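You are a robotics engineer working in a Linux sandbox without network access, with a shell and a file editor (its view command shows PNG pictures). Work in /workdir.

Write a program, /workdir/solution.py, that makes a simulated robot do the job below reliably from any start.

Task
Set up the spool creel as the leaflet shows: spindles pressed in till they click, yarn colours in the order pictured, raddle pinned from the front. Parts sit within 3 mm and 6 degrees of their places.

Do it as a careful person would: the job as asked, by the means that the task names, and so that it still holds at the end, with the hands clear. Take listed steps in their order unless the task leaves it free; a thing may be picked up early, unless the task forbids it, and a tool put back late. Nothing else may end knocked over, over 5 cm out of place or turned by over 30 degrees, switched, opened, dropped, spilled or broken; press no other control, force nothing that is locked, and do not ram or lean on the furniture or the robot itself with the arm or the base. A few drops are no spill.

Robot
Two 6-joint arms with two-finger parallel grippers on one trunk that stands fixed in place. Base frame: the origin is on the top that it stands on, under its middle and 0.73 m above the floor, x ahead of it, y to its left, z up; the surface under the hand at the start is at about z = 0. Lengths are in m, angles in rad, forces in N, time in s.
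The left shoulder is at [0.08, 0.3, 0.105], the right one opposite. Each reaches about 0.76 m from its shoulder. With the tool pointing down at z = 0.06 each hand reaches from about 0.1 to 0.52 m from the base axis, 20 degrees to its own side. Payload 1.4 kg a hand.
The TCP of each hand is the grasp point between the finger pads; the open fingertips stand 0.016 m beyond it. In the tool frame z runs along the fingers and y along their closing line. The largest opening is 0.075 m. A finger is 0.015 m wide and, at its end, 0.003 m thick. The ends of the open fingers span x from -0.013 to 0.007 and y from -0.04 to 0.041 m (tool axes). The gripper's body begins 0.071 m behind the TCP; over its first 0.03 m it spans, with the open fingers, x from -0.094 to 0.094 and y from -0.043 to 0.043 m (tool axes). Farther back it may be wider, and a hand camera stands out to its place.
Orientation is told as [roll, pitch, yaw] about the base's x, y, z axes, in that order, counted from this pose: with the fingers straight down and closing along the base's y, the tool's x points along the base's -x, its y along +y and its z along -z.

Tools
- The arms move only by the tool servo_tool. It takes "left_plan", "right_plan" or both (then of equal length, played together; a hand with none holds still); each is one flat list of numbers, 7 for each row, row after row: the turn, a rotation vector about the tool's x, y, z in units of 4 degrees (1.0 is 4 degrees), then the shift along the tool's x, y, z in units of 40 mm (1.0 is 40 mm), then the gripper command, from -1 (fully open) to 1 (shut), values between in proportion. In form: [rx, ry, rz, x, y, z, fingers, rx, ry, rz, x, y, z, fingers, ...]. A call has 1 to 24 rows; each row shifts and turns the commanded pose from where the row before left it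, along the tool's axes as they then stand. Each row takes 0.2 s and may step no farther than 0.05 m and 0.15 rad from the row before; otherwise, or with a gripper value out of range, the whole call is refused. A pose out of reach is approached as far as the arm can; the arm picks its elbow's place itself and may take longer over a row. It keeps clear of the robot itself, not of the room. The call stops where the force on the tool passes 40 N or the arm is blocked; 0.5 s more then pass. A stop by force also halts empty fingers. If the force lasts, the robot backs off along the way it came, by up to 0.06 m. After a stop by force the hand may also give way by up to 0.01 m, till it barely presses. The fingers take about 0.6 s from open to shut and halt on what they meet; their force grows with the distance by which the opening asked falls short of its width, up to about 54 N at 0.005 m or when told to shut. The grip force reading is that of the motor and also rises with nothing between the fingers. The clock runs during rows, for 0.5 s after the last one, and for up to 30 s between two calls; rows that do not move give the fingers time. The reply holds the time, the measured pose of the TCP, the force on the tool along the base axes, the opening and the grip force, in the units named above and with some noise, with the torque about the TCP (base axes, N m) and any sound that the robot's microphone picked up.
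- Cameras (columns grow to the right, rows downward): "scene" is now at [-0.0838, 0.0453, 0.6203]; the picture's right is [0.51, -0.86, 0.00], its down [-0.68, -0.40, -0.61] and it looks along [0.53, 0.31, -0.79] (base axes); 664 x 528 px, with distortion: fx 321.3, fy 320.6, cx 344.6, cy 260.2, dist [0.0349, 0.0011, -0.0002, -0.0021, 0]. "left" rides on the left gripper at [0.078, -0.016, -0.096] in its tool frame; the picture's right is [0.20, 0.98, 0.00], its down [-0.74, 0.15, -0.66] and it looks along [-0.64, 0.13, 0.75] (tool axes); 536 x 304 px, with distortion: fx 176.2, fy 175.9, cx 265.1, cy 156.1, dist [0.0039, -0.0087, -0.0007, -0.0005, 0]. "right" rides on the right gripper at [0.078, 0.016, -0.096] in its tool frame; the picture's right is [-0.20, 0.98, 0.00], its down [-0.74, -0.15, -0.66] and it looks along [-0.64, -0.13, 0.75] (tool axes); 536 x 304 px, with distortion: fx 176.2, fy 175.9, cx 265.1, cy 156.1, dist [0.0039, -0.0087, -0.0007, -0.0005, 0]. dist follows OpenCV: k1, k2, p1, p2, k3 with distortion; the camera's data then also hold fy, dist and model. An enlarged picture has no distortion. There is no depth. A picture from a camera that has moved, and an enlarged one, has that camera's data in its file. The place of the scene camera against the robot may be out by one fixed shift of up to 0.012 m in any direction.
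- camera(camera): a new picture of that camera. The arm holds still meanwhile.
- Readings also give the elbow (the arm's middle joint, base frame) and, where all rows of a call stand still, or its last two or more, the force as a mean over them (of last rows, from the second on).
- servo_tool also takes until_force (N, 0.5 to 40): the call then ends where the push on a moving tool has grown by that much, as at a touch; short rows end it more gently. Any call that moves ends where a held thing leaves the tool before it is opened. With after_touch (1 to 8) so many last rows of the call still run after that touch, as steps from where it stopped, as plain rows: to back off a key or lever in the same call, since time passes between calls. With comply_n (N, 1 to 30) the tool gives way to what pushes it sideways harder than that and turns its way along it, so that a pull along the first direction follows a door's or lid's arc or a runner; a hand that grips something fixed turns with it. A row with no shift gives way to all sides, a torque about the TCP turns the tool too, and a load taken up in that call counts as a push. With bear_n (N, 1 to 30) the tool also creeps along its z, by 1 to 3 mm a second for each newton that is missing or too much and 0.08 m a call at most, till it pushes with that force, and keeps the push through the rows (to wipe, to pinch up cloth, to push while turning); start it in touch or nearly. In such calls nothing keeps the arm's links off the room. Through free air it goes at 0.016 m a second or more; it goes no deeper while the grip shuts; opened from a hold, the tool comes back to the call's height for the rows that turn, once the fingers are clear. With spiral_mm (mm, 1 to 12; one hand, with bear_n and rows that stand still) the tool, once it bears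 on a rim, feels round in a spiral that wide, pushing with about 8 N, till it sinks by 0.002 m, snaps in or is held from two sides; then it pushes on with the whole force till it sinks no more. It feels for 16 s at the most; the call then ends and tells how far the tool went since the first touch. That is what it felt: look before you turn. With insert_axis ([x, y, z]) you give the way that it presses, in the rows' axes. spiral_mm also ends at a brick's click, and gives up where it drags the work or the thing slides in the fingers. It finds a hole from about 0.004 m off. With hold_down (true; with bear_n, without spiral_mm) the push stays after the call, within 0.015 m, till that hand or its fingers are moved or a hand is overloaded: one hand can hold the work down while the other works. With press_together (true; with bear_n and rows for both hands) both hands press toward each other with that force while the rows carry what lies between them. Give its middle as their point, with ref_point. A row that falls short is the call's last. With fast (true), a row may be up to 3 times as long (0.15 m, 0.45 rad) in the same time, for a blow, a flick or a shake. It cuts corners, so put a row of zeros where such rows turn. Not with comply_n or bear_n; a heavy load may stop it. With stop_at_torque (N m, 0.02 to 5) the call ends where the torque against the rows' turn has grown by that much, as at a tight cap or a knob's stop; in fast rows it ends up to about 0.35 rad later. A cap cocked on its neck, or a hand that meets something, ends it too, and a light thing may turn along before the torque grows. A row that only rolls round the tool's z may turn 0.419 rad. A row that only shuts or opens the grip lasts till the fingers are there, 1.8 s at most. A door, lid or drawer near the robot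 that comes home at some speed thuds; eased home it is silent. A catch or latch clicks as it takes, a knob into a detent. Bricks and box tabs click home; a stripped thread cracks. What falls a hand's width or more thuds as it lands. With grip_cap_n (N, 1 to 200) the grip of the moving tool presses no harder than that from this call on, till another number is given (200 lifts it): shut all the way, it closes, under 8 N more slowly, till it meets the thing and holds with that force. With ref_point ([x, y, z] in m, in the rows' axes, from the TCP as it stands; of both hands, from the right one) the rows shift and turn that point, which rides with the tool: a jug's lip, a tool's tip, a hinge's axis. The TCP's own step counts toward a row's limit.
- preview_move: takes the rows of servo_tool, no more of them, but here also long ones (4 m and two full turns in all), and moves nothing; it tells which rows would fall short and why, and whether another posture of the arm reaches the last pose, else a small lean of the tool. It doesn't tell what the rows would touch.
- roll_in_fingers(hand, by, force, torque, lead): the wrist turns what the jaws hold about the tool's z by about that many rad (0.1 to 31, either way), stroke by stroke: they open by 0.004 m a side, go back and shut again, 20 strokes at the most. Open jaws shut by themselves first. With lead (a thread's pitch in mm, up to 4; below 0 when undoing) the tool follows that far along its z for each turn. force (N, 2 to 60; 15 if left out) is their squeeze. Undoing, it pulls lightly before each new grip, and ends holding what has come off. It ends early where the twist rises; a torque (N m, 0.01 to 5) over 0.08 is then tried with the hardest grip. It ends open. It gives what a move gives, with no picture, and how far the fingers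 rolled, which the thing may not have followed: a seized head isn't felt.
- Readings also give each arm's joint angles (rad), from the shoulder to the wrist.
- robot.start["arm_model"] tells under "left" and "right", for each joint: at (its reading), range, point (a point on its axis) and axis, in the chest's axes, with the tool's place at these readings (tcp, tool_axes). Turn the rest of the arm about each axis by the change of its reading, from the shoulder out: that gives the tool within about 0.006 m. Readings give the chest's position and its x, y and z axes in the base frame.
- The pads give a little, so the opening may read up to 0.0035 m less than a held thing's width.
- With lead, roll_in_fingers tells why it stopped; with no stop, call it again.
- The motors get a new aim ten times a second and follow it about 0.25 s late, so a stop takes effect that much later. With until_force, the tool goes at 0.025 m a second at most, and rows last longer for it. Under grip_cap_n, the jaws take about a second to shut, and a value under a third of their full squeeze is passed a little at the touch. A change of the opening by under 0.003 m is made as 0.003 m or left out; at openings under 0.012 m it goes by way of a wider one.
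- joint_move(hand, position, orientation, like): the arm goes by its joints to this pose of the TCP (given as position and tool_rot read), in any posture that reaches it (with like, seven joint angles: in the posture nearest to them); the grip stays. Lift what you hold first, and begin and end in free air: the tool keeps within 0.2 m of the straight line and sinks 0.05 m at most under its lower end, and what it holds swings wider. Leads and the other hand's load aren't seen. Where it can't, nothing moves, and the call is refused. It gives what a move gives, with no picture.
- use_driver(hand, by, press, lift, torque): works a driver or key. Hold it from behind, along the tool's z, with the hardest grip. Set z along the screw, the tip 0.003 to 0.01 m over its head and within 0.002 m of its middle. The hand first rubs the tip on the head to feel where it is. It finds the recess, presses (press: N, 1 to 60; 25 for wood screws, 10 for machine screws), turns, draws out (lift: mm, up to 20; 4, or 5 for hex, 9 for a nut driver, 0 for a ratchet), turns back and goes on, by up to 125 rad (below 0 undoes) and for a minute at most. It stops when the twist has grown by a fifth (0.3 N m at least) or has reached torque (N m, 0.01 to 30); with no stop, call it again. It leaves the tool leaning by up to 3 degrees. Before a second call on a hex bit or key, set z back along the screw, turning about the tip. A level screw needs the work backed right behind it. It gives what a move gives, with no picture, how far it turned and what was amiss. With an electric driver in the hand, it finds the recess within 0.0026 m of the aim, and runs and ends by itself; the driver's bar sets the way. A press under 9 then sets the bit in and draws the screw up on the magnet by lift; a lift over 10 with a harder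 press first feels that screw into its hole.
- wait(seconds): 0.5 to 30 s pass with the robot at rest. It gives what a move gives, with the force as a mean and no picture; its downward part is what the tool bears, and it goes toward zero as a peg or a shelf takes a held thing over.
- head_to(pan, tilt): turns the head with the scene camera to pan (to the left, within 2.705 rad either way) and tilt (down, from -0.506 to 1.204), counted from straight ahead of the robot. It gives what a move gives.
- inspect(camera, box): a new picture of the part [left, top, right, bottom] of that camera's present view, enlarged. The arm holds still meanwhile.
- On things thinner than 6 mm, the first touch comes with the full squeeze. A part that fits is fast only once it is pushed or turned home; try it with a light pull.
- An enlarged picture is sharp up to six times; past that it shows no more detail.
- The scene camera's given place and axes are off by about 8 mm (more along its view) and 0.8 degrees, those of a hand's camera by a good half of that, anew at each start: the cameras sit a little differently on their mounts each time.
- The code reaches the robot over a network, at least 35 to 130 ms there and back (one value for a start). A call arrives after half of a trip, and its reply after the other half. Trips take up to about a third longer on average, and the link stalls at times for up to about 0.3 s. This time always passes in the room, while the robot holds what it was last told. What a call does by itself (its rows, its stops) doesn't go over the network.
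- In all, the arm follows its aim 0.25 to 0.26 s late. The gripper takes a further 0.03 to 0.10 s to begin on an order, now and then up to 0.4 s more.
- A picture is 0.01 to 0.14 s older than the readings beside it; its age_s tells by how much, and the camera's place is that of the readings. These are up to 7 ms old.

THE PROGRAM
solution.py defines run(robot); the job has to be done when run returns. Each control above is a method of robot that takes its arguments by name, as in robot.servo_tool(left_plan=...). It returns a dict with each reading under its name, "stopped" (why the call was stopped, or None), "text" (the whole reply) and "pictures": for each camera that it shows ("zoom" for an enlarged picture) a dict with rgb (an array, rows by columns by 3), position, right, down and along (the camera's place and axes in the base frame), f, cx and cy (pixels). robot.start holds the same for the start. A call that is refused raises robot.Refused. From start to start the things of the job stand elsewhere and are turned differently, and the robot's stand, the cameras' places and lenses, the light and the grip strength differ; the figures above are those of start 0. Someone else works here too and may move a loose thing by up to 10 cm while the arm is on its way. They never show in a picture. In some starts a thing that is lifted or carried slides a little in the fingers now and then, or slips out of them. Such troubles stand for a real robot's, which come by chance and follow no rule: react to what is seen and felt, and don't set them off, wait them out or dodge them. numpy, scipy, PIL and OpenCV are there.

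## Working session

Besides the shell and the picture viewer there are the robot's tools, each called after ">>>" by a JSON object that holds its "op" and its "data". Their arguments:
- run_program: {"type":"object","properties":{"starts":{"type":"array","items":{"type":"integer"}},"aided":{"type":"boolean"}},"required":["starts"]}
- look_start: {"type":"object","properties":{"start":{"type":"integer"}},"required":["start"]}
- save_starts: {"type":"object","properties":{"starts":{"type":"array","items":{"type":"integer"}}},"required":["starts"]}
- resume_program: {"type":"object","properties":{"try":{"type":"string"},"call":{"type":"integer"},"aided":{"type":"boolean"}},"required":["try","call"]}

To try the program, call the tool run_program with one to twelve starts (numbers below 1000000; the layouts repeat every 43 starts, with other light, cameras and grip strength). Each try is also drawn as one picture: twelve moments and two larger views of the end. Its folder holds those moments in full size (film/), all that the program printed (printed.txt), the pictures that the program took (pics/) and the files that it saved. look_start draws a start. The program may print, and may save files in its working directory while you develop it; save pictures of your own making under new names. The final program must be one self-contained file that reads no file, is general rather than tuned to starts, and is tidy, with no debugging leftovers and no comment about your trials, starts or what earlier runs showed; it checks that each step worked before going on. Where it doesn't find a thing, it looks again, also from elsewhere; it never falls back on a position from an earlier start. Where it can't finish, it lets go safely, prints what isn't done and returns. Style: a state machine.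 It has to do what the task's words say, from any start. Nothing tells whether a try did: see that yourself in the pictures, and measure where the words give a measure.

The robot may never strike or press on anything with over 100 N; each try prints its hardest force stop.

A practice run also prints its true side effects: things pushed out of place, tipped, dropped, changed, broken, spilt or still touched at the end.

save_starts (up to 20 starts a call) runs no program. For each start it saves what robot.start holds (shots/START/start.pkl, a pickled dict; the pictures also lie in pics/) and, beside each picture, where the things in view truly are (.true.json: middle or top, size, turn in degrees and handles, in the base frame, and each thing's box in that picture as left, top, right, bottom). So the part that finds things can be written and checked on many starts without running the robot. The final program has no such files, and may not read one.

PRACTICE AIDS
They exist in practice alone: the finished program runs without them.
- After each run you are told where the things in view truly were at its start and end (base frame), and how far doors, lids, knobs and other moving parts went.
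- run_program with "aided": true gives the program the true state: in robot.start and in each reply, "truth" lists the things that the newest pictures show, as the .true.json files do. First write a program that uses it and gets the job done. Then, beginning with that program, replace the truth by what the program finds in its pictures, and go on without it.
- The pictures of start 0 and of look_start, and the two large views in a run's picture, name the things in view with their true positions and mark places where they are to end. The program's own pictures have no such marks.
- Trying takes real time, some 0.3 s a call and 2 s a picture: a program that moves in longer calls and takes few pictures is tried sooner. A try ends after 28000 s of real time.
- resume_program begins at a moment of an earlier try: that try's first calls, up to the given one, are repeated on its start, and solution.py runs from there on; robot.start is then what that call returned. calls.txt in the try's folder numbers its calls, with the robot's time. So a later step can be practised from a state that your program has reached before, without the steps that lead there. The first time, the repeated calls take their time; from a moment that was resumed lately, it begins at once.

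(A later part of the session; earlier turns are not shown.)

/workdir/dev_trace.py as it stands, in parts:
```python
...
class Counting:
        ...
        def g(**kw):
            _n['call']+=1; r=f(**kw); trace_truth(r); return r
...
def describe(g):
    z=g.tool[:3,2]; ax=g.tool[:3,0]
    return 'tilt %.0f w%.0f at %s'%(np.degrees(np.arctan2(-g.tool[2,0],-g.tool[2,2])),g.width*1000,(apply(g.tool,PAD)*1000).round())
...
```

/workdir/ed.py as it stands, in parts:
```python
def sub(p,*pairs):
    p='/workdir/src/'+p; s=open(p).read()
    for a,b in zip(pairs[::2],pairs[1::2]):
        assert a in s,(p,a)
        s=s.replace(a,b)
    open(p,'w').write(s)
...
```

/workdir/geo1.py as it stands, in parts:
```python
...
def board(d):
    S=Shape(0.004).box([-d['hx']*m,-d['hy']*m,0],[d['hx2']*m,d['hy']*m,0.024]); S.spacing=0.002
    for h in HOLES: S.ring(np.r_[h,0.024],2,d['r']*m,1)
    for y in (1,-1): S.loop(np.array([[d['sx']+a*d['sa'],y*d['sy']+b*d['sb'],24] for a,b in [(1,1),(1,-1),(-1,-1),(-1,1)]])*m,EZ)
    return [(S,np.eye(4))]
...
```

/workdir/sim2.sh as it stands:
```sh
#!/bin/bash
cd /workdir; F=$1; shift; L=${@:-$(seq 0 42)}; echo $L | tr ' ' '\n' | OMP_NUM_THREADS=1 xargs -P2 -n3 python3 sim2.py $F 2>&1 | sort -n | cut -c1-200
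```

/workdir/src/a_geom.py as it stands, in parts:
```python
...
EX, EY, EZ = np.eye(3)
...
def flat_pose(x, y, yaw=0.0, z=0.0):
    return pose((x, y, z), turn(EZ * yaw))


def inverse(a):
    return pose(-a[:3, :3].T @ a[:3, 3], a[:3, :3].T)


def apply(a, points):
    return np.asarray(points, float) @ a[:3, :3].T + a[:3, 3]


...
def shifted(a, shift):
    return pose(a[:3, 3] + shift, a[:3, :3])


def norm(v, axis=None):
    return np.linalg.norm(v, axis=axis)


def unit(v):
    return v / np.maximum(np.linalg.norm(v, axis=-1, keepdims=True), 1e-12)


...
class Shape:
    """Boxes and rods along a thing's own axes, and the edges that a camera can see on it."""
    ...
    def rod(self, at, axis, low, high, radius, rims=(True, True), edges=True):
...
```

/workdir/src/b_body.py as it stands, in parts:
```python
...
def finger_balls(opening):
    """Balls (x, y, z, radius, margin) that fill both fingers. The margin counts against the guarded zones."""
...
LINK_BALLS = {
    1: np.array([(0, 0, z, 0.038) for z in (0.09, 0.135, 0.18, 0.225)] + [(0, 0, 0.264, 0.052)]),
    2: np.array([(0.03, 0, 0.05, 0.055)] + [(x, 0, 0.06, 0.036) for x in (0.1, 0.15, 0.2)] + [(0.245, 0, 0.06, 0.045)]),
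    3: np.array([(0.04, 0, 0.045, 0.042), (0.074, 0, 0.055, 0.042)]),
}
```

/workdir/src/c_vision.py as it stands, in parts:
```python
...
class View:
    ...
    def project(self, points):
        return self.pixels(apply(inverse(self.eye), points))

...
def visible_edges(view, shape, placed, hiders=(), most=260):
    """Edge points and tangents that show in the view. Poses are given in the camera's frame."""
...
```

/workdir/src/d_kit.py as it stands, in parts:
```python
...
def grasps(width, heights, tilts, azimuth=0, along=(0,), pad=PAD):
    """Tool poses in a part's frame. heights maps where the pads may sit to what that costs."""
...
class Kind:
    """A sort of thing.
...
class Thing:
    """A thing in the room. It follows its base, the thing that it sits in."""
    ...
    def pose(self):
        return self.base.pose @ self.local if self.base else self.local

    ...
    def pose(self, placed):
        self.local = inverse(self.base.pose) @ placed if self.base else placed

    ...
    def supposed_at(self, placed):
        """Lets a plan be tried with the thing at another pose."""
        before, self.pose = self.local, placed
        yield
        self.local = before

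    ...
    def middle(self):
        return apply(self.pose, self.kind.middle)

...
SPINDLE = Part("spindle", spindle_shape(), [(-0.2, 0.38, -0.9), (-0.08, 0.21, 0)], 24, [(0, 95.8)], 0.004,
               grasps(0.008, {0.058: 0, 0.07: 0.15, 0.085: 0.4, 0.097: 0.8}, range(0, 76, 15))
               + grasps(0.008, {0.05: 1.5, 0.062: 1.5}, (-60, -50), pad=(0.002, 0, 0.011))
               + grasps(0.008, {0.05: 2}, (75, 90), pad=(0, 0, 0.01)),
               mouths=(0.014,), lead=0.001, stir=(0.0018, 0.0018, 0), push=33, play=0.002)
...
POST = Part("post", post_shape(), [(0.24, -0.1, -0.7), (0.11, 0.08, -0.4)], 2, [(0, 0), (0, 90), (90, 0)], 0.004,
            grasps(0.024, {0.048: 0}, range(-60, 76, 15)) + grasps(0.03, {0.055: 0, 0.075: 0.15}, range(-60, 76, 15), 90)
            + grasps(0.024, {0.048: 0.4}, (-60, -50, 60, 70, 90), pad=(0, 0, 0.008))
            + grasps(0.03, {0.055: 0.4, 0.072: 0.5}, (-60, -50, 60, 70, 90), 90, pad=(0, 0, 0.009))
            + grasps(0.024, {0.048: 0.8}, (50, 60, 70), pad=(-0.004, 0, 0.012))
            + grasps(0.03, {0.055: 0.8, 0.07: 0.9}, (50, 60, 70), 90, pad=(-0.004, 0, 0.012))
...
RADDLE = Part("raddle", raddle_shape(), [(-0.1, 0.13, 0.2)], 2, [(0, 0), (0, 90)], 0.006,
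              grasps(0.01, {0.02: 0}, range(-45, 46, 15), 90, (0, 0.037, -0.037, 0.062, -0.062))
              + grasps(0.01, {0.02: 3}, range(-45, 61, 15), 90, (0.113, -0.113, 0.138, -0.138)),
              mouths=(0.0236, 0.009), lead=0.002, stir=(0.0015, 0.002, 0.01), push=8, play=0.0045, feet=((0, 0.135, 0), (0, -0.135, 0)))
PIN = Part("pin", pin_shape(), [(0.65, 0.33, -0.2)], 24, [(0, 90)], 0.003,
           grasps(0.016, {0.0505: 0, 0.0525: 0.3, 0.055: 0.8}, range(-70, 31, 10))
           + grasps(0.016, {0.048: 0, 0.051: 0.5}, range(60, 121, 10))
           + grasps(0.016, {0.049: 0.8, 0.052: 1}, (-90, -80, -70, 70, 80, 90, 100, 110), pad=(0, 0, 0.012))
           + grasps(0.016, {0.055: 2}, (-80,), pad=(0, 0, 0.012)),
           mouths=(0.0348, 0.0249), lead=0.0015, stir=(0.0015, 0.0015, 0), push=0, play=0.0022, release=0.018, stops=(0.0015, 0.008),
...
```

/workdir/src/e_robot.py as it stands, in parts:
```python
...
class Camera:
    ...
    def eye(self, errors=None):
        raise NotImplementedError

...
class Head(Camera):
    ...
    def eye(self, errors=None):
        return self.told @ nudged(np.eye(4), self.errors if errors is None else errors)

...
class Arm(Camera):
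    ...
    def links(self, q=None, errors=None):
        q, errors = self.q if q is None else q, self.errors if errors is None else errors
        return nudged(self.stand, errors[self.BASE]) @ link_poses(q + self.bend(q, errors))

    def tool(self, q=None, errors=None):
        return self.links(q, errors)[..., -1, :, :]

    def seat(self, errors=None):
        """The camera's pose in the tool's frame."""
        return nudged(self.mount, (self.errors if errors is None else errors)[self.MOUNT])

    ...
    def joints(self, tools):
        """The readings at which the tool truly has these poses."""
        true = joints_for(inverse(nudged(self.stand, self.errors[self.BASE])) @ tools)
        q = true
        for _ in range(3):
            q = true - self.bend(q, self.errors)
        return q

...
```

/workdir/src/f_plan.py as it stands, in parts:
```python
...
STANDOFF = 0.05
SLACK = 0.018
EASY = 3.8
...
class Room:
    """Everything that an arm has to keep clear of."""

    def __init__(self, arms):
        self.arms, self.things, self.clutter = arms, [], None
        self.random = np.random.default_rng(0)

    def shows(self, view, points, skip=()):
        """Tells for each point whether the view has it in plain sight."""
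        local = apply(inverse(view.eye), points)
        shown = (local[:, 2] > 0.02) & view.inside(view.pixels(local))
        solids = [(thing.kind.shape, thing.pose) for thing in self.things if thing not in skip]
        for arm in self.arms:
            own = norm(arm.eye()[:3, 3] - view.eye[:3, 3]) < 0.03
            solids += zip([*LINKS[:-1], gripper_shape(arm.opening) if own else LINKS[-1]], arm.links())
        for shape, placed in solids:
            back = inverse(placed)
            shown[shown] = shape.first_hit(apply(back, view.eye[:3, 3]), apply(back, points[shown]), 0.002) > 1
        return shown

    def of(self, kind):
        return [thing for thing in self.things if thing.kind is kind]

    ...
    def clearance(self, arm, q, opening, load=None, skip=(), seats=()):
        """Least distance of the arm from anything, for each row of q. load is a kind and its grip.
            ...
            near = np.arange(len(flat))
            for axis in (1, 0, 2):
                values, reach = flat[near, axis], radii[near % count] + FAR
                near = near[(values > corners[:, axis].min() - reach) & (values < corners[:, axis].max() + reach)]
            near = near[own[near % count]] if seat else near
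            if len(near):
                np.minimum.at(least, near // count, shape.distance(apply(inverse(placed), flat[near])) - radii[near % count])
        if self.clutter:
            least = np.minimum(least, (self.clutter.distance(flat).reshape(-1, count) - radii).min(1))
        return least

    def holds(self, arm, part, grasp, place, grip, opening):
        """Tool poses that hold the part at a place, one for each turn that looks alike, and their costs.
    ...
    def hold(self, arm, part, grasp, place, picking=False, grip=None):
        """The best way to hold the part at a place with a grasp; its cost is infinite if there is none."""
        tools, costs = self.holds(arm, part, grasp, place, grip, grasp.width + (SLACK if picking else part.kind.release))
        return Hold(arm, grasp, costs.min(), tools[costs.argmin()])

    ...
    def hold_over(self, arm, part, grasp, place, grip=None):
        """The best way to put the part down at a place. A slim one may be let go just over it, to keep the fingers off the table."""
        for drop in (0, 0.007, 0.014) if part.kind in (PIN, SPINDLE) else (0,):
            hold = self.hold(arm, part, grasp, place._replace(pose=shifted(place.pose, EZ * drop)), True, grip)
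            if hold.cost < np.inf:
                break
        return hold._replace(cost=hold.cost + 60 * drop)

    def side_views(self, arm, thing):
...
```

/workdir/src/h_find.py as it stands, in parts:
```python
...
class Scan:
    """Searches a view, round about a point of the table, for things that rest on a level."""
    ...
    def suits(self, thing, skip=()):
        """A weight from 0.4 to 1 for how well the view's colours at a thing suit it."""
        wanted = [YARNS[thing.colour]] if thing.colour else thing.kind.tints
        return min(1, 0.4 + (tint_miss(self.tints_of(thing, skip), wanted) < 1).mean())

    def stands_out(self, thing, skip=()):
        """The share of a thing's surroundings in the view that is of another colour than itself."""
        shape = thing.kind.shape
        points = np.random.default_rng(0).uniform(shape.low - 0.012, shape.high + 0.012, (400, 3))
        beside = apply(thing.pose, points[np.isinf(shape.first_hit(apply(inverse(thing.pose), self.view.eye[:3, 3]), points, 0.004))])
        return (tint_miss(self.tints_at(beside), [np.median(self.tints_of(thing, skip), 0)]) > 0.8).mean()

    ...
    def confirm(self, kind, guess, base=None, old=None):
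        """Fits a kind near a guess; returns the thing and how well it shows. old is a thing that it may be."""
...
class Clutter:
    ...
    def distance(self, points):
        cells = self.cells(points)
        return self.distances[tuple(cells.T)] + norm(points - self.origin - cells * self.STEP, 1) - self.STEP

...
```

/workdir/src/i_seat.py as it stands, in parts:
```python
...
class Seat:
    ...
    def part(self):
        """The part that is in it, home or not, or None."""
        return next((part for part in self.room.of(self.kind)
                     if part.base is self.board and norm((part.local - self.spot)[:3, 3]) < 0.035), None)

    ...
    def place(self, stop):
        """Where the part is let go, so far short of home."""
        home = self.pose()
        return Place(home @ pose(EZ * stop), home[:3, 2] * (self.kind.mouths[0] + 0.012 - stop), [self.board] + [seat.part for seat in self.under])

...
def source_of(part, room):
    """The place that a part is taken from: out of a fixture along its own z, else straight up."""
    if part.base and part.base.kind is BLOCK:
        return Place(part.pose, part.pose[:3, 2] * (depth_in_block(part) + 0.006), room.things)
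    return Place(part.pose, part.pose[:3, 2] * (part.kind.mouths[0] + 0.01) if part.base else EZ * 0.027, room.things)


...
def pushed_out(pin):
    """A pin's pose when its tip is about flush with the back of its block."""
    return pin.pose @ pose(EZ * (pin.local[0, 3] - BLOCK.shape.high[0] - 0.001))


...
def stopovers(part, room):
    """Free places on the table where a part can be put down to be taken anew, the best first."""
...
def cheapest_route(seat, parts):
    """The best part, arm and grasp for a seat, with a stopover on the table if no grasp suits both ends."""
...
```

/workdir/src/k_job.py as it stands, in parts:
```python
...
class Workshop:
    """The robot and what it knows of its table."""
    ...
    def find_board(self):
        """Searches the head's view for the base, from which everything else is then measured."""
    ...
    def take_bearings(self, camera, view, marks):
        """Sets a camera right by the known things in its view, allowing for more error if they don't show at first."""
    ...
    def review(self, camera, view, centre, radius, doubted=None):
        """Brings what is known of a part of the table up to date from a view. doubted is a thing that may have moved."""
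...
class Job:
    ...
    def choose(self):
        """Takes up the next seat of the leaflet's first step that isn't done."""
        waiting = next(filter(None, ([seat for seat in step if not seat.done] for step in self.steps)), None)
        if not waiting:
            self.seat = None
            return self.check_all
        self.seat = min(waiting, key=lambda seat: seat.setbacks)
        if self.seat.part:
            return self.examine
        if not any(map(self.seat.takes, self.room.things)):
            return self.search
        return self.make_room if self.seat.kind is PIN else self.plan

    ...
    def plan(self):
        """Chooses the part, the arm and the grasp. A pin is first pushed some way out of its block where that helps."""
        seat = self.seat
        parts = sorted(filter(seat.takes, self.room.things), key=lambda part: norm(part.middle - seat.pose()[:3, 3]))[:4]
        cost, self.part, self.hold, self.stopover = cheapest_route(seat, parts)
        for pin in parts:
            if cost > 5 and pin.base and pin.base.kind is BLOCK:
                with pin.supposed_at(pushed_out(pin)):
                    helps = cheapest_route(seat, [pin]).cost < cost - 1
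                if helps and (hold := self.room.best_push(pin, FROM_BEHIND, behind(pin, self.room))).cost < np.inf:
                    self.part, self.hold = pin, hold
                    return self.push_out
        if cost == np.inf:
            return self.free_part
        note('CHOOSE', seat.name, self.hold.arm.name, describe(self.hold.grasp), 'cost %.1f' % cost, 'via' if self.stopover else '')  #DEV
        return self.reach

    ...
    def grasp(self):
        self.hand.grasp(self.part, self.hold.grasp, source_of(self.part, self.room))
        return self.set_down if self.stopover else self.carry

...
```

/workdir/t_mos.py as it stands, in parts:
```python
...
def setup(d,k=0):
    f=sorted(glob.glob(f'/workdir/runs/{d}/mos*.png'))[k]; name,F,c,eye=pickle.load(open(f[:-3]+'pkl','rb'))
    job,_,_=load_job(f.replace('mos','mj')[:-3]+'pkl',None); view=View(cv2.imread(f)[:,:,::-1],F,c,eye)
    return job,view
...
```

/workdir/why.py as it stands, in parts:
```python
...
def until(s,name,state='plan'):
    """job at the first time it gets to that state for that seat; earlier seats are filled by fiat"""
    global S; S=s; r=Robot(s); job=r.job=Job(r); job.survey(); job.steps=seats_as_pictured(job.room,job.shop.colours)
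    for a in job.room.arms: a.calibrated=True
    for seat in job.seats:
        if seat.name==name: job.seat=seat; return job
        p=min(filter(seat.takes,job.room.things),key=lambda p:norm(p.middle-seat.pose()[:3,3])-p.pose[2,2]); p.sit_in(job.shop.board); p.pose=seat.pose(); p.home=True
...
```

View /workdir/view/a.png

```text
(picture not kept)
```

```bash
cd /workdir; cat > /tmp/w4.py <<'E'
import sys; A=sys.argv[1:]
exec(open('/workdir/why.py').read())
for s in map(int,A):
    job=until(s,'right pin'); room=job.room; seat=job.seat; pin=next(filter(seat.takes,room.things))
    print(s,'pin',(pin.middle*1000).round(),'seat',(seat.pose()[:3,3]*1000).round())
    real=room.clutter
    for name,c in (('hard',real),('none',None)):
      for out in (0,1):
        with pin.supposed_at(pushed_out(pin) if out else pin.pose):
            room.clutter=c
            picks=sorted(((room.hold(a,pin,g,source_of(pin,room),True).cost+g.cost,seat.hold(a,pin,g)[0].cost,a.name[0]+' '+describe(g)) for a in room.arms for g in PIN.grasps),key=lambda r:r[0]+min(r[1],50))
            print(name,'out' if out else 'in ',[(round(a,1),round(b,1),n) for a,b,n in picks[:5] if a<np.inf])
    room.clutter=real
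E
python3 /tmp/w4.py 15 35 | sed 's/np.float64//g' | cut -c1-420
```

```text
15 pin [ 246. -297.   27.] seat [266. -25.  81.]
hard in  [((6.4), (inf), 'l tilt 110 w16 at [-9.  0. 52.]')]
hard out [((3.8), (inf), 'l tilt 110 w16 at [-9.  0. 52.]'), ((4.0), (inf), 'l tilt 110 w16 at [-9.  0. 49.]'), ((4.5), (inf), 'l tilt 110 w16 at [ 0.  0. 51.]'), ((5.8), (inf), 'l tilt 110 w16 at [ 0.  0. 48.]')]
none in  [((6.4), (inf), 'l tilt 110 w16 at [-9.  0. 52.]')]
none out [((3.8), (inf), 'l tilt 110 w16 at [-9.  0. 52.]'), ((4.0), (inf), 'l tilt 110 w16 at [-9.  0. 49.]'), ((4.5), (inf), 'l tilt 110 w16 at [ 0.  0. 51.]'), ((5.8), (inf), 'l tilt 110 w16 at [ 0.  0. 48.]')]
35 pin [ 246. -347.   27.] seat [266. -75.  81.]
hard in  []
hard out []
none in  [((5.2), (2.5), 'r tilt -70 w16 at [ 9.  0. 52.]')]
none out [((3.2), (2.5), 'r tilt -70 w16 at [ 9.  0. 52.]'), ((3.3), (3.7), 'r tilt -70 w16 at [ 9.  0. 49.]'), ((4.7), (2.5), 'r tilt -80 w16 at [ 9.  0. 54.]'), ((4.1), (4.4), 'r tilt -80 w16 at [ 9.  0. 51.]'), ((5.6), (7.4), 'r tilt -80 w16 at [ 9.  0. 48.]')]
```

```bash
cd /workdir; cat > /tmp/w5.py <<'E'
import sys; A=sys.argv[1:]
exec(open('/workdir/why.py').read())
GEARS=Kind('gears',Shape().rod((-.045,-.53),2,0,.14,.004).rod((-.045,-.53),2,0,.05,.009).rod((-.045,-.53),2,0,.01,.017).rod((-.02,-.635),2,0,.012,.055).rod((-.02,-.635),2,0,.07,.012).rod((.035,-.53),2,0,.04,.008).rod((.115,-.53),2,0,.04,.008),[(0,0,0)])
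for s in map(int,A):
    job=until(s,'right pin'); room=job.room; seat=job.seat; pin=next(filter(seat.takes,room.things)); real=room.clutter; G=Thing(GEARS,job.shop.board.pose)
    with pin.supposed_at(pushed_out(pin)):
      for a in room.arms:
        for g in PIN.grasps:
            room.clutter=None; src=source_of(pin,room); tools,costs=room.holds(a,pin,g,src,None,g.width+SLACK)
            for t,c in zip(tools,costs):
              if c<6:
                q=a.joints(np.array([t@pose(-EZ*STANDOFF*s) for s in(0,.3,.6,1)]+[shifted(t,src.way*s) for s in (0,.3,.6,1)]))
                room.clutter=None; things=list(room.things)
                room.things[:]=[]; base=room.clearance(a,q,.034).min(); room.things[:]=[G]; tr=room.clearance(a,q,.034).min(); room.things[:]=[]; room.clutter=real; hull=room.clearance(a,q,.034).min(); room.things[:]=things
                print(s,a.name[0],describe(g),'cost %.1f'%c,'z',t[:3,2].round(2),'x',t[:3,0].round(2),'free %.1f true %.1f hull %.1f'%(base*1e3,tr*1e3,hull*1e3))
E
python3 /tmp/w5.py 35 | head -30; grep -E "CHOOSE.*(pin|push)|SETBACK" runs/047_start78/out.txt runs/048_start78/out.txt | cut -c1-150
```

```text
35 r tilt -80 w16 at [ 9.  0. 48.] cost 4.8 z [ 0.2   0.7  -0.69] x [-0.98  0.12 -0.16] free 7.5 true -16.9 hull -24.1
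35 r tilt -80 w16 at [ 9.  0. 48.] cost 5.2 z [ 0.2   0.49 -0.85] x [-0.98  0.09 -0.18] free 4.2 true -8.1 hull -16.6
35 r tilt -70 w16 at [ 9.  0. 49.] cost 2.5 z [ 0.37  0.66 -0.65] x [-0.93  0.24 -0.27] free 7.0 true -5.3 hull -26.1
35 r tilt -80 w16 at [ 9.  0. 51.] cost 3.1 z [ 0.2   0.7  -0.69] x [-0.98  0.12 -0.16] free 7.4 true -19.6 hull -22.9
35 r tilt -80 w16 at [ 9.  0. 51.] cost 3.6 z [ 0.2   0.49 -0.85] x [-0.98  0.09 -0.18] free 3.9 true -8.1 hull -17.6
35 r tilt -70 w16 at [ 9.  0. 52.] cost 2.2 z [ 0.37  0.66 -0.65] x [-0.93  0.24 -0.27] free 6.9 true -2.7 hull -23.9
35 r tilt -80 w16 at [ 9.  0. 54.] cost 2.7 z [ 0.2   0.7  -0.69] x [-0.98  0.12 -0.16] free 7.3 true -20.2 hull -24.1
35 r tilt -80 w16 at [ 9.  0. 54.] cost 3.0 z [ 0.2   0.49 -0.85] x [-0.98  0.09 -0.18] free 3.7 true -8.3 hull -16.4
runs/047_start78/out.txt:[209 269s] CHOOSE shift pin block right tilt -15 w25 at [ 0.  0. 41.] cost 2.2 via70,0:20.0>5.6
runs/047_start78/out.txt:[245 336s] CHOOSE left pin right tilt -70 w16 at [ 9.  0. 52.] cost 8.0 
runs/047_start78/out.txt:[338 462s] CHOOSE shift pin block right tilt -15 w25 at [ 0.  0. 41.] cost 2.2 via70,0:20.0>4.6
runs/047_start78/out.txt:[374 520s] SETBACK plan no grasp gets a part to the right pin
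runs/047_start78/out.txt:[374 520s] CHOOSE shift pin block right tilt -15 w25 at [ 0.  0. 41.] cost 2.3 via70,0:20.0>4.6
runs/047_start78/out.txt:[409 565s] SETBACK plan no grasp gets a part to the right pin
runs/047_start78/out.txt:[409 565s] CHOOSE shift pin block right tilt -15 w25 at [ 0.  0. 41.] cost 2.3 via70,0:20.0>4.6
runs/047_start78/out.txt:[441 606s] SETBACK plan no grasp gets a part to the right pin
runs/047_start78/out.txt:[441 606s] CHOOSE shift pin block right tilt -15 w25 at [ 0.  0. 41.] cost 2.3 via70,0:20.0>4.6
runs/047_start78/out.txt:[472 647s] SETBACK plan no grasp gets a part to the right pin
runs/048_start78/out.txt:[203 263s] CHOOSE left pin right tilt -70 w16 at [ 9.  0. 52.] cost 8.1 
runs/048_start78/out.txt:[300 409s] CHOOSE push-out right tilt -90 w0 at [  7.   0. -10.] cost 4.9 via
runs/048_start78/out.txt:[315 427s] CHOOSE right pin right tilt -80 w16 at [ 9.  0. 54.] cost 7.6 
```

```bash
cd /workdir; cat > /tmp/w6.py <<'E'
import sys; A=sys.argv[1:]
exec(open('/workdir/why.py').read())
SH=Shape().rod((-.045,-.53),2,0,.14,.004).rod((-.045,-.53),2,0,.05,.009).rod((-.045,-.53),2,0,.01,.017)
s=35
job=until(s,'right pin'); room=job.room; seat=job.seat; pin=next(filter(seat.takes,room.things)); room.clutter=None; B=job.shop.board.pose; a=room.arms[1]
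room.things.append(Thing(Kind('s',SH,[(0,0,0)]),B))
def parts(q):
    L=a.links(q); out={}
    for n,k,b in [('fing',5,finger_balls(.034)),('hand',5,a.balls)]+[('l%d'%k,k,b) for k,b in LINK_BALLS.items()]:
        d=SH.distance(apply(inverse(B)@L[k],b[:,:3]))-b[:,3]; out[n]=(round(d.min()*1000),int(d.argmin()))
    return min(out.items(),key=lambda kv:kv[1])
PIN.turns=np.array([flat_pose(0,0,2*np.pi*k/72) for k in range(72)])
with pin.supposed_at(pushed_out(pin)):
  src=source_of(pin,room)
  for STANDOFF in (.05,.03):
   for g in grasps(0.016,{0.049:0,0.052:0},(-90,-80,-70,-60,-50,70,80,90,100,110),pad=(0,0,0.012))+grasps(0.016,{0.0505:0},(-70,-60,-50,-40,-30)):
    tools,costs=room.holds(a,pin,g,src,None,g.width+SLACK)
    if costs.min()<9:
        t=tools[costs.argmin()]; q=a.joints(np.array([t@pose(-EZ*STANDOFF*s) for s in(0,1)]+[shifted(t,src.way)]))
        print(STANDOFF,describe(g),'cost %.1f'%costs.min(),(costs<9).sum(),'z',t[:3,2].round(2),[parts(x) for x in q],'seat %.1f'%seat.hold(a,pin,g)[0].cost)
E
python3 /tmp/w6.py
```

```text
0.05 tilt -70 w16 at [ 9.  0. 52.] cost 5.2 1 z [ 0.37  0.6  -0.71] [('l3', (10, 1)), ('hand', (3, 0)), ('hand', (29, 0))] seat 2.4
0.03 tilt -70 w16 at [ 9.  0. 52.] cost 5.1 1 z [ 0.37  0.6  -0.71] [('l3', (10, 1)), ('hand', (2, 0)), ('hand', (29, 0))] seat 2.4
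```

```bash
cd /workdir; ls runs/048_start78/film; tail -n 2 runs/048_start78/printed.txt; awk '{n=substr($1,2)+0; if(n>=315&&n<=335)print}' runs/048_start78/out.txt | grep -v "true " | cut -c1-170 | head -24; python3 -c "
import cv2,glob,numpy as np
f=sorted(glob.glob('runs/048_start78/film/*.png')); ims=[cv2.imread(x) for x in (f[1],f[-3],f[-2],f[-1])]
cv2.imwrite('view/a.png',np.vstack([np.hstack(ims[:2]),np.hstack(ims[2:])]))"
```

```text
00_0s.png
01_55s.png
02_78s.png
03_106s.png
04_128s.png
05_167s.png
06_196s.png
07_246s.png
08_292s.png
09_366s.png
10_433s.png
11_513s.png
The creel is set up.
[315 427s]    pic 69 r f152 r17 pin 0.83/130 base 0.75/260 leaflet 0.69/260 holder 0.90/260 block 0.94/190 rack 0.66/111 rack 0.61/74 | [-0.  -0.6  0.  -0.1 -0.1  0.1] [-
[315 427s] pushed out 25.669495259287004
[315 427s] STATE plan cpu 82 wall 722 mem 308
[315 427s] CHOOSE right pin right tilt -80 w16 at [ 9.  0. 54.] cost 7.6 
[315 427s] STATE reach cpu 85 wall 725 mem 308
[315 427s]    sweep r [-0.38  0.33  0.47  1.13  0.69 -0.53] -> [-0.39  0.13  0.26  1.44  0.69 -0.54]
[316 433s]    sweep r [-0.39  0.13  0.25  1.45  0.69 -0.53] -> [ 0.86  0.08  0.63  1.4  -0.69  0.94]
[320 439s]    pic 70 r f152 r8 pin 0.81/136 base 0.75/175 leaflet 0.88/21 holder 0.82/260 block 0.79/199 rack 0.63/89 rack 0.53/30 | [-1.   1.5 -0.3  0.4  0.3 -0.3] [-0.2
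[320 439s] STATE grasp cpu 85 wall 732 mem 308
[323 441s]    pic 71 r f152 r8 pin 0.82/138 base 0.70/109 leaflet 0.92/14 holder 0.81/241 block 0.82/163 rack 0.49/80 rack 0.66/12 | [-0.6  0.8 -0.2  0.1 -0.1  0.3] [-0.2
[326 442s]    pic 72 r f152 r8 pin 0.81/138 base 0.61/28 leaflet 0.93/9 holder 0.81/214 block 0.83/139 rack 0.55/58 rack 0.87/3 | [-0.1  0.4 -0.6  0.1 -0.1 -0.1] [-0.2  0
[326 442s] pre-close [ 0.86 -0.12 -0.35  1.61 -0.87 -5.42] [12.77 26.02 27.74]
[327 444s]    r 3 rows {'grip_cap_n': 200} err [-0.99  0.07  0.4 ] [ 1 -3  4 -8 -5 -4] F [-2.1  0.   2.4] w 14.7 g 50.3  
[330 446s]    pic 73 r f152 r8 pin 0.83/98 base 0.67/28 leaflet 0.96/8 holder 0.86/210 block 0.82/56 rack 0.43/42 | [ 0.  -0.3  0.1 -0.   0.  -0.1] [ 0.1 -0.   0.1  0.  -
[330 446s] grip off [ -0.21  -0.05  -0.81   0.14 -18.92   0.81] w 14.7
[330 446s] STATE carry cpu 86 wall 739 mem 308
[330 446s]    sweep r [ 0.79  0.02  0.86  1.21 -0.72  0.9 ] -> [ 0.79 -0.09  0.73  1.44 -0.73  0.89]
[331 448s]    sweep r [ 0.79 -0.09  0.73  1.45 -0.73  0.89] -> [ 0.65 -0.6   0.66  0.88  0.45  0.86]
[332 453s]    sweep r [ 0.66 -0.61  0.66  0.88  0.44  0.86] -> [ 0.66 -0.59  1.06  0.47  0.45  0.87]
[333 455s] STATE insert cpu 86 wall 749 mem 308
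[335 455s]    pic 74 r f152 r8 post 0.70/14 pin 0.90/97 base 0.74/199 | [ 0.8 -0.2  0.3 -0.1 -0.4 -0.2] [-0.   0.  -0.  -0.  -0.   0.1] [ 0.   0.   0.  -0.  -0.5 -0.1]
[335 455s]    at [ 0.85 -3.33 44.83] [-0.22 -0.8   0.52] F [2.6 1.3 2.5]
```

View /workdir/view/a.png

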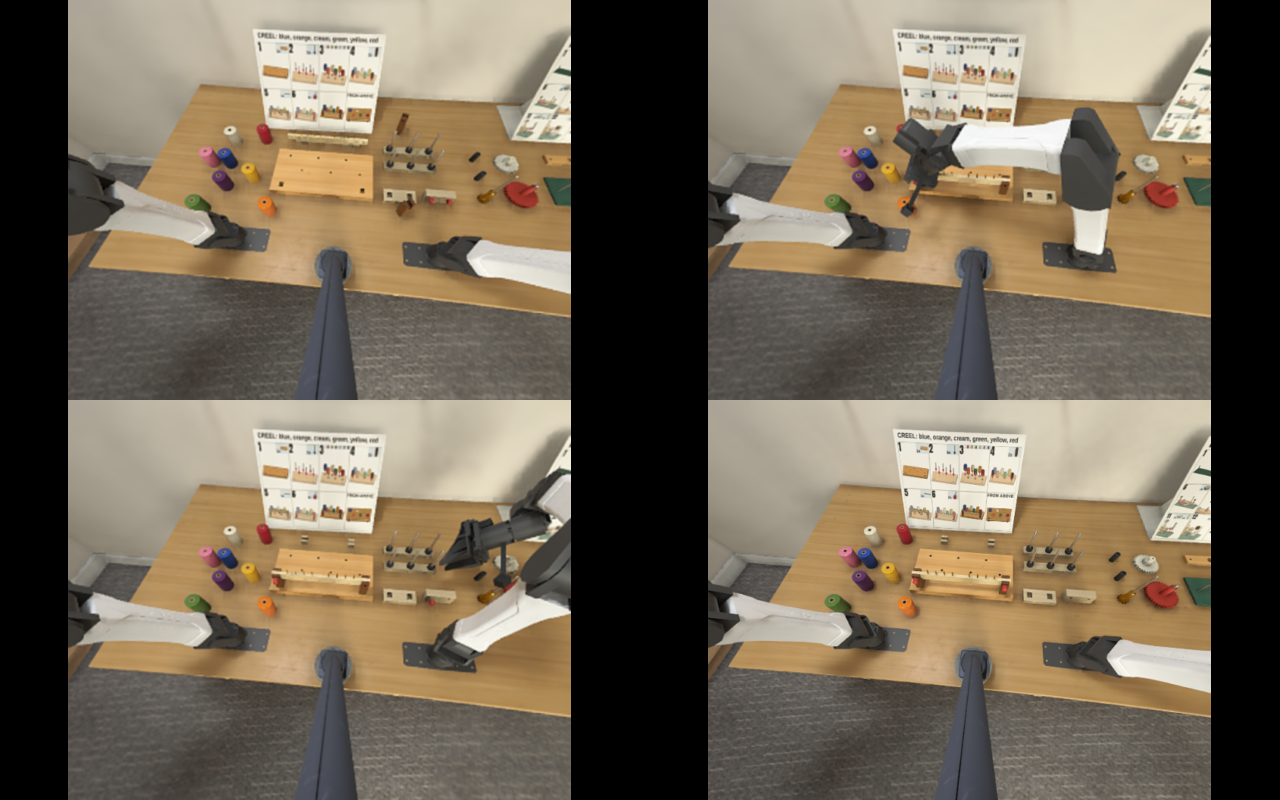

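```bash
cd /workdir; cat > /tmp/w7.py <<'E'
import sys; A=sys.argv[1:]
exec(open('/workdir/why.py').read())
job=until(15,'right pin'); room=job.room; seat=job.seat; pin=next(filter(seat.takes,room.things)); pin.pose=pushed_out(pin)
real=room.clutter
r=cheapest_route(seat,[pin]); print(r.cost,r.hold.arm.name,describe(r.hold.grasp),r.stopover and (apply(r.stopover.pose,PIN.middle)*1000).round())
print('over',room.hold_over(r.hold.arm,pin,r.hold.grasp,r.stopover).cost,room.hold_over(r.hold.arm,pin,r.hold.grasp,r.stopover,inverse(r.hold.grasp.tool)).cost)
S_=stopovers(pin,room); print(len(S_),[(tuple((apply(p.pose,PIN.middle)[:2]*1000).round().astype(int)),round(room.hold_over(r.hold.arm,pin,r.hold.grasp,p).cost,1)) for p in S_])
E
python3 /tmp/w7.py | sed 's/np.float64//g; s/np.int64//g' | cut -c1-1500
```

```text
13.546464844396752 left tilt 110 w16 at [ 0.  0. 51.] [220. 580.   8.]
over 2.5460130753376533 12.6200034203912
48 [(((370), (-350)), (inf)), (((400), (-350)), (inf)), (((370), (-350)), (inf)), (((400), (-350)), (inf)), (((370), (-350)), (inf)), (((370), (-350)), (inf)), (((370), (-350)), (inf)), (((400), (-350)), (inf)), (((400), (-350)), (inf)), (((400), (-350)), (inf)), (((160), (-20)), (inf)), (((160), (-20)), (inf)), (((160), (-20)), (2.7)), (((160), (-20)), (2.6)), (((370), (400)), (inf)), (((370), (400)), (2.6)), (((370), (400)), (2.6)), (((160), (-20)), (inf)), (((160), (-20)), (inf)), (((160), (-20)), (inf)), (((160), (-20)), (inf)), (((160), (-20)), (2.6)), (((160), (-20)), (inf)), (((370), (-350)), (inf)), (((370), (-350)), (inf)), (((400), (400)), (2.6)), (((400), (400)), (inf)), (((400), (370)), (inf)), (((400), (400)), (inf)), (((400), (400)), (2.7)), (((400), (400)), (2.8)), (((160), (-470)), (inf)), (((160), (-470)), (inf)), (((400), (400)), (2.8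)), (((400), (400)), (3.3)), (((160), (-470)), (inf)), (((130), (-470)), (inf)), (((160), (-500)), (inf)), (((160), (-470)), (inf)), (((160), (-470)), (inf)), (((160), (-20)), (inf)), (((160), (-20)), (inf)), (((220), (580)), (2.6)), (((220), (580)), (2.5)), (((400), (400)), (3.2)), (((130), (-470)), (inf)), (((160), (610)), (2.8)), (((160), (610)), (3.4))]
```

```bash
cd /workdir; grep -n "SLACK" src/*.py | cut -c1-170
```

```text
src/f_plan.py:9:SLACK = 0.018
src/f_plan.py:129:        tools, costs = self.holds(arm, part, grasp, place, grip, grasp.width + (SLACK if picking else part.kind.release))
src/f_plan.py:152:                          zip(*self.holds(arm, spool, grasp, Place(spool.pose, 0 * EZ, self.things), None, grasp.width + SLACK))])
src/j_skills.py:99:            self.let_go(width + SLACK)
src/j_skills.py:107:        self.travel(arm.joints(hold.tool @ pose(-EZ * STANDOFF)), width + SLACK)
src/j_skills.py:115:            self.let_go(width + SLACK)
src/k_job.py:388:        hand.travel(hold.arm.joints(hold.tool @ pose(-EZ * STANDOFF)), hold.grasp.width + SLACK)
src/k_job.py:457:        self.hand.set_down(hold.tool @ arm.grip, grasp.width + SLACK)
```

```bash
cd /workdir; cat > /tmp/e1.py <<'E'
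from ed import *
sub('f_plan.py','SLACK = 0.018\n','','grasp.width + (SLACK if picking','grasp.width + (self.slack if picking','None, grasp.width + SLACK))])','None, grasp.width + self.slack))])',
'''    """Everything that an arm has to keep clear of."""

    def __init__(self, arms):
        self.arms, self.things, self.clutter = arms, [], None
        self.random = np.random.default_rng(0)
''','''    """Everything that an arm has to keep clear of.

    Where it is tight, the fingers open less widely, and the hand may enter the generous rim of the clutter's outline.
    """

    def __init__(self, arms):
        self.arms, self.things, self.clutter, self.tight = arms, [], None, False
        self.random = np.random.default_rng(0)

    @property
    def slack(self):
        """How much wider than a part the fingers open to take it."""
        return 0.01 if self.tight else 0.018
''','.reshape(-1, count) - radii).min(1))','.reshape(-1, count) - radii).min(1) + 0.03 * self.tight)',
'''        for drop in (0, 0.007, 0.014) if part.kind in (PIN, SPINDLE) else (0,):
            hold = self.hold(arm, part, grasp, place._replace(pose=shifted(place.pose, EZ * drop)), True, grip)
            if hold.cost < np.inf:
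                break
        return hold._replace(cost=hold.cost + 60 * drop)
''','''        holds = []
        for drop in (0, 0.007, 0.014) if part.kind in (PIN, SPINDLE) else (0,):
            hold = self.hold(arm, part, grasp, place._replace(pose=shifted(place.pose, EZ * drop)), True, grip)
            holds.append(hold._replace(cost=hold.cost + 60 * drop))
            if hold.cost < EASY:
                break
        return min(holds, key=lambda hold: hold.cost)
''')
s=open('src/j_skills.py').read().replace('width + SLACK','width + self.room.slack'); open('src/j_skills.py','w').write(s)
s=open('src/k_job.py').read().replace('width + SLACK','width + self.room.slack'); open('src/k_job.py','w').write(s)
sub('k_job.py','''        if cost == np.inf:
            return self.free_part
''','''        if cost == np.inf and not self.room.tight:
            self.room.tight = True
            return self.plan
        if cost == np.inf:
            return self.free_part
''','''        self.seat = min(waiting, key=lambda seat: seat.setbacks)
''','''        self.seat, self.room.tight = min(waiting, key=lambda seat: seat.setbacks), False
''',"'via' if self.stopover else '')  #DEV","('via' if self.stopover else '') + ('viaTIGHT' if self.room.tight else ''))  #DEV")
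E
PYTHONPATH=. python3 /tmp/e1.py; ./build.sh >/dev/null; sed -i 's/(SLACK if/(room.slack if/' why.py; grep -n "SLACK" sim*.py stub.py dev*.py 2>/dev/null | head; (time ./sim2.sh -x > /tmp/sim2.txt) 2>&1 | grep real; grep -vE "OK $" /tmp/sim2.txt
```

```text
real	6m25.819s
2 23s OK Rpost:l105/10.7via push-out:l-90/3.0via Lpin:l-70/6.7
3 46s OK Lpin:l90/12.5via Lpin:r100/6.9 push-out:r-90/2.8via
5 4s FAIL !(free_part: NG left post)x5
6 52s OK shift by orange:l45/6.1via35,20:20.0>4.3 push-out:l-90/3.0via Lpin:l-70/6.2 push-out:r-90/2.8via Rpin:r-80/6.9
8 10s OK raddle:l-15/6.2
9 11s OK Rpin:r-60/6.2
13 13s OK push-out:r-90/2.8via
15 57s OK Lpost:r-0/3.7via shift by red:r75/2.8via17,10:20.0>3.3 Rpost:l-90/14.7via push-out:r-90/2.8viax2 Rpin:l110/12.5via
16 23s OK Lpost:r50/6.5 push-out:r-90/2.8viax2 Lpin:r-70/6.4
17 23s OK push-out:r-90/2.8viax2 Lpin:r-70/6.7
19 23s OK push-out:l-90/3.0via Lpin:r-70/6.7 push-out:r-90/2.8via
25 42s OK push-out:r-90/2.8viax2 Rpin:l110/12.5via
27 54s OK shift by orange:l45/6.1via35,20:20.0>4.3 push-out:l-90/3.0via Lpin:l-70/6.2 push-out:r-90/2.8via Rpin:r-80/6.9
28 9s OK raddle:l-0/11.3via
32 9s OK raddle:l-0/10.8via
33 23s OK push-out:l-90/3.0via Lpin:r-70/6.7 push-out:r-90/2.8via
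35 29s OK push-out:r-90/2.8viax2 Lpin:l-80/7.1 Rpin:r-70/6.0viaTIGHT
36 12s OK Rpost:l105/16.8via Rpost:l70/6.7via
37 24s OK push-out:l-90/3.0via Lpin:r-70/6.8 push-out:r-90/2.8via
38 25s OK push-out:l-90/3.0via Lpin:r-70/6.5 push-out:r-90/2.8via
40 11s OK Rpin:r100/7.2
41 20s OK raddle:r15/10.4via push-out:r-90/2.9via Lpin:l-70/7.4
42 33s OK raddle:r-0/9.9via push-out:r-90/2.8viax2 Lpin:l-80/7.1 Rpin:r-70/6.0viaTIGHT
```

```bash
cd /workdir; cat > /tmp/o13.py <<'E'
import sys; A=sys.argv[1:]
exec(open('/workdir/t_mos.py').read().split("if __name__")[0])
Workshop.look_behind_arms=lambda *a: None
d='050_start39'; job,view=setup(d,0); w=job.shop; w.head.mosaic=lambda n: view; w.find_board()
print([(t.middle*1000).round() for t in w.room.of(POST)])
j,v=setup(d,2); cam=j.shop.arms[1]; w.arms[:]=j.shop.arms
def note(*a):
    if a[0] in('FOUND','   found?'): print(*a)
ahead=cam.seat()[:3,3]+0.3*unit(np.array([-0.4,-0.3*np.sign(cam.seat()[1,3]),1])); scan=w.review(cam,v,apply(cam.tool(),ahead),0.2)
im=cv2.resize(v.rgb,None,fx=3,fy=3,interpolation=cv2.INTER_CUBIC)
for t in w.room.of(POST):
    p,_=visible_edges(v,POST.shape,inverse(v.eye)@t.pose); px=(v.project(apply(t.pose,p))+.5)*3
    for x,y in px.astype(int): cv2.circle(im,(x,y),1,(0,255,0) if t.pose[2,2]>.9 else (0,255,255),-1)
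    print(t.middle,scan.stands_out(t),scan.suits(t))
x,y=px.mean(0).astype(int); cv2.imwrite('/workdir/view/a.png',im[max(0,y-250):y+250,max(0,x-300):x+300,::-1])
E
python3 /tmp/o13.py | cut -c1-200
```

```text
[array([ 385., -102.,   43.])]
   found? post 0.06 [246.  78.  45.] yaw -6  in post holder
FOUND post 0.72 [365. -98.  15.] yaw 39 lying 
   found? cream spool 0.00 [400. -13.  22.] yaw 131 lying 
[ 0.39 -0.1   0.04] 1.0 1
[ 0.37 -0.1   0.01] 0.4772727272727273 1
```

View /workdir/view/a.png

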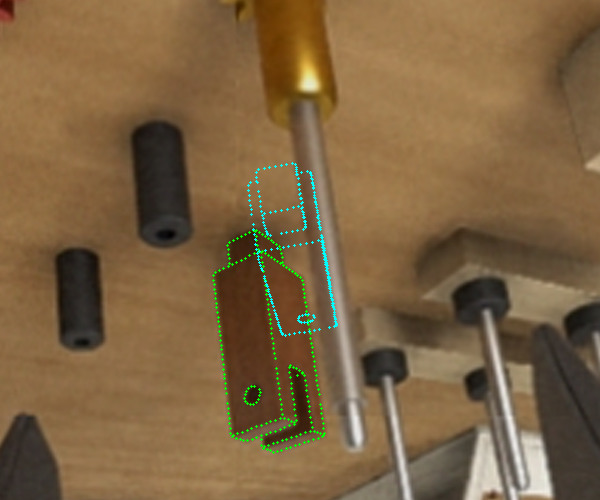

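```bash
cd /workdir; cat > /tmp/o14.py <<'E'
import sys; A=sys.argv[1:]
exec(open('/workdir/t_mos.py').read().split("if __name__")[0])
for d in A:
  fs=sorted(glob.glob(f'/workdir/runs/{d}/mos*.png')); out=[]
  if len(fs)<2: continue
  j1,_=setup(d,1)
  for k in range(min(len(fs),4)):
    job,view=setup(d,k); w=job.shop
    if k==0: w.room.things[:]=j1.room.things; w.board=j1.shop.board; w.head.errors=j1.shop.head.errors; view.eye=w.head.eye()
    room=w.room; cam=min(w.arms+[w.head],key=lambda a: norm(a.eye()[:3,3]-view.eye[:3,3]))
    if k: w.take_bearings(cam,view,[t for t in room.things if not any(t is a.held for a in w.arms)])
    for t in room.of(POST)+room.of(PIN)+room.of(RADDLE):
        if not t.base and room.shows(view,t.middle[None],[t])[0]:
            scan=Scan(room,cam,view,t.middle,0.2); _,r=scan.confirm(t.kind,t.pose,None,t)
            if r>0.5: out.append('%s%s%.2f/%.2f'%(t.kind.name[:2],'H' if cam is w.head else 'h',r,scan.stands_out(t)))
  print(d,' '.join(out),flush=True)
E
D=$(ls -d runs/050_* runs/048_* runs/047_* runs/046_* | cut -d/ -f2); echo $D | tr ' ' '\n' | OMP_NUM_THREADS=1 xargs -P2 -n10 python3 /tmp/o14.py > /tmp/a.log 2>&1; grep -c . /tmp/a.log; python3 - <<'E'
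import re,numpy as np
t=open('/tmp/a.log').read()
for k in('poH','poh','raH','rah'):
    v=sorted((float(b),float(a)) for a,b in re.findall(k+r'([\d.]+)/([\d.]+)',t)); print(k,len(v),v[:8],'median',v[len(v)//2] if v else '', 'lowest ratings',sorted((a,b) for b,a in v)[:5])
E
grep -i error /tmp/a.log | head -3
```

```text
37
poH 74 [(0.79, 0.84), (0.79, 0.89), (0.81, 0.84), (0.81, 0.88), (0.81, 0.89), (0.85, 0.85), (0.86, 0.93), (0.87, 0.91)] median (1.0, 0.82) lowest ratings [(0.68, 0.94), (0.69, 0.94), (0.69, 1.0), (0.75, 1.0), (0.75, 1.0)]
poh 13 [(0.94, 0.96), (0.95, 0.76), (0.97, 0.87), (1.0, 0.68), (1.0, 0.78), (1.0, 0.79), (1.0, 0.8), (1.0, 0.84)] median (1.0, 0.8) lowest ratings [(0.68, 1.0), (0.76, 0.95), (0.78, 1.0), (0.79, 1.0), (0.8, 1.0)]
raH 37 [(0.17, 0.91), (0.22, 0.9), (0.52, 0.92), (0.53, 0.92), (0.62, 0.87), (0.65, 0.86), (0.66, 0.91), (0.77, 0.9)] median (0.96, 0.88) lowest ratings [(0.76, 0.94), (0.81, 0.9), (0.82, 0.79), (0.82, 1.0), (0.84, 0.97)]
rah 5 [(0.56, 0.83), (0.57, 0.79), (0.69, 0.78), (0.77, 0.91), (0.93, 0.89)] median (0.69, 0.78) lowest ratings [(0.78, 0.69), (0.79, 0.57), (0.83, 0.56), (0.89, 0.93), (0.91, 0.77)]
```

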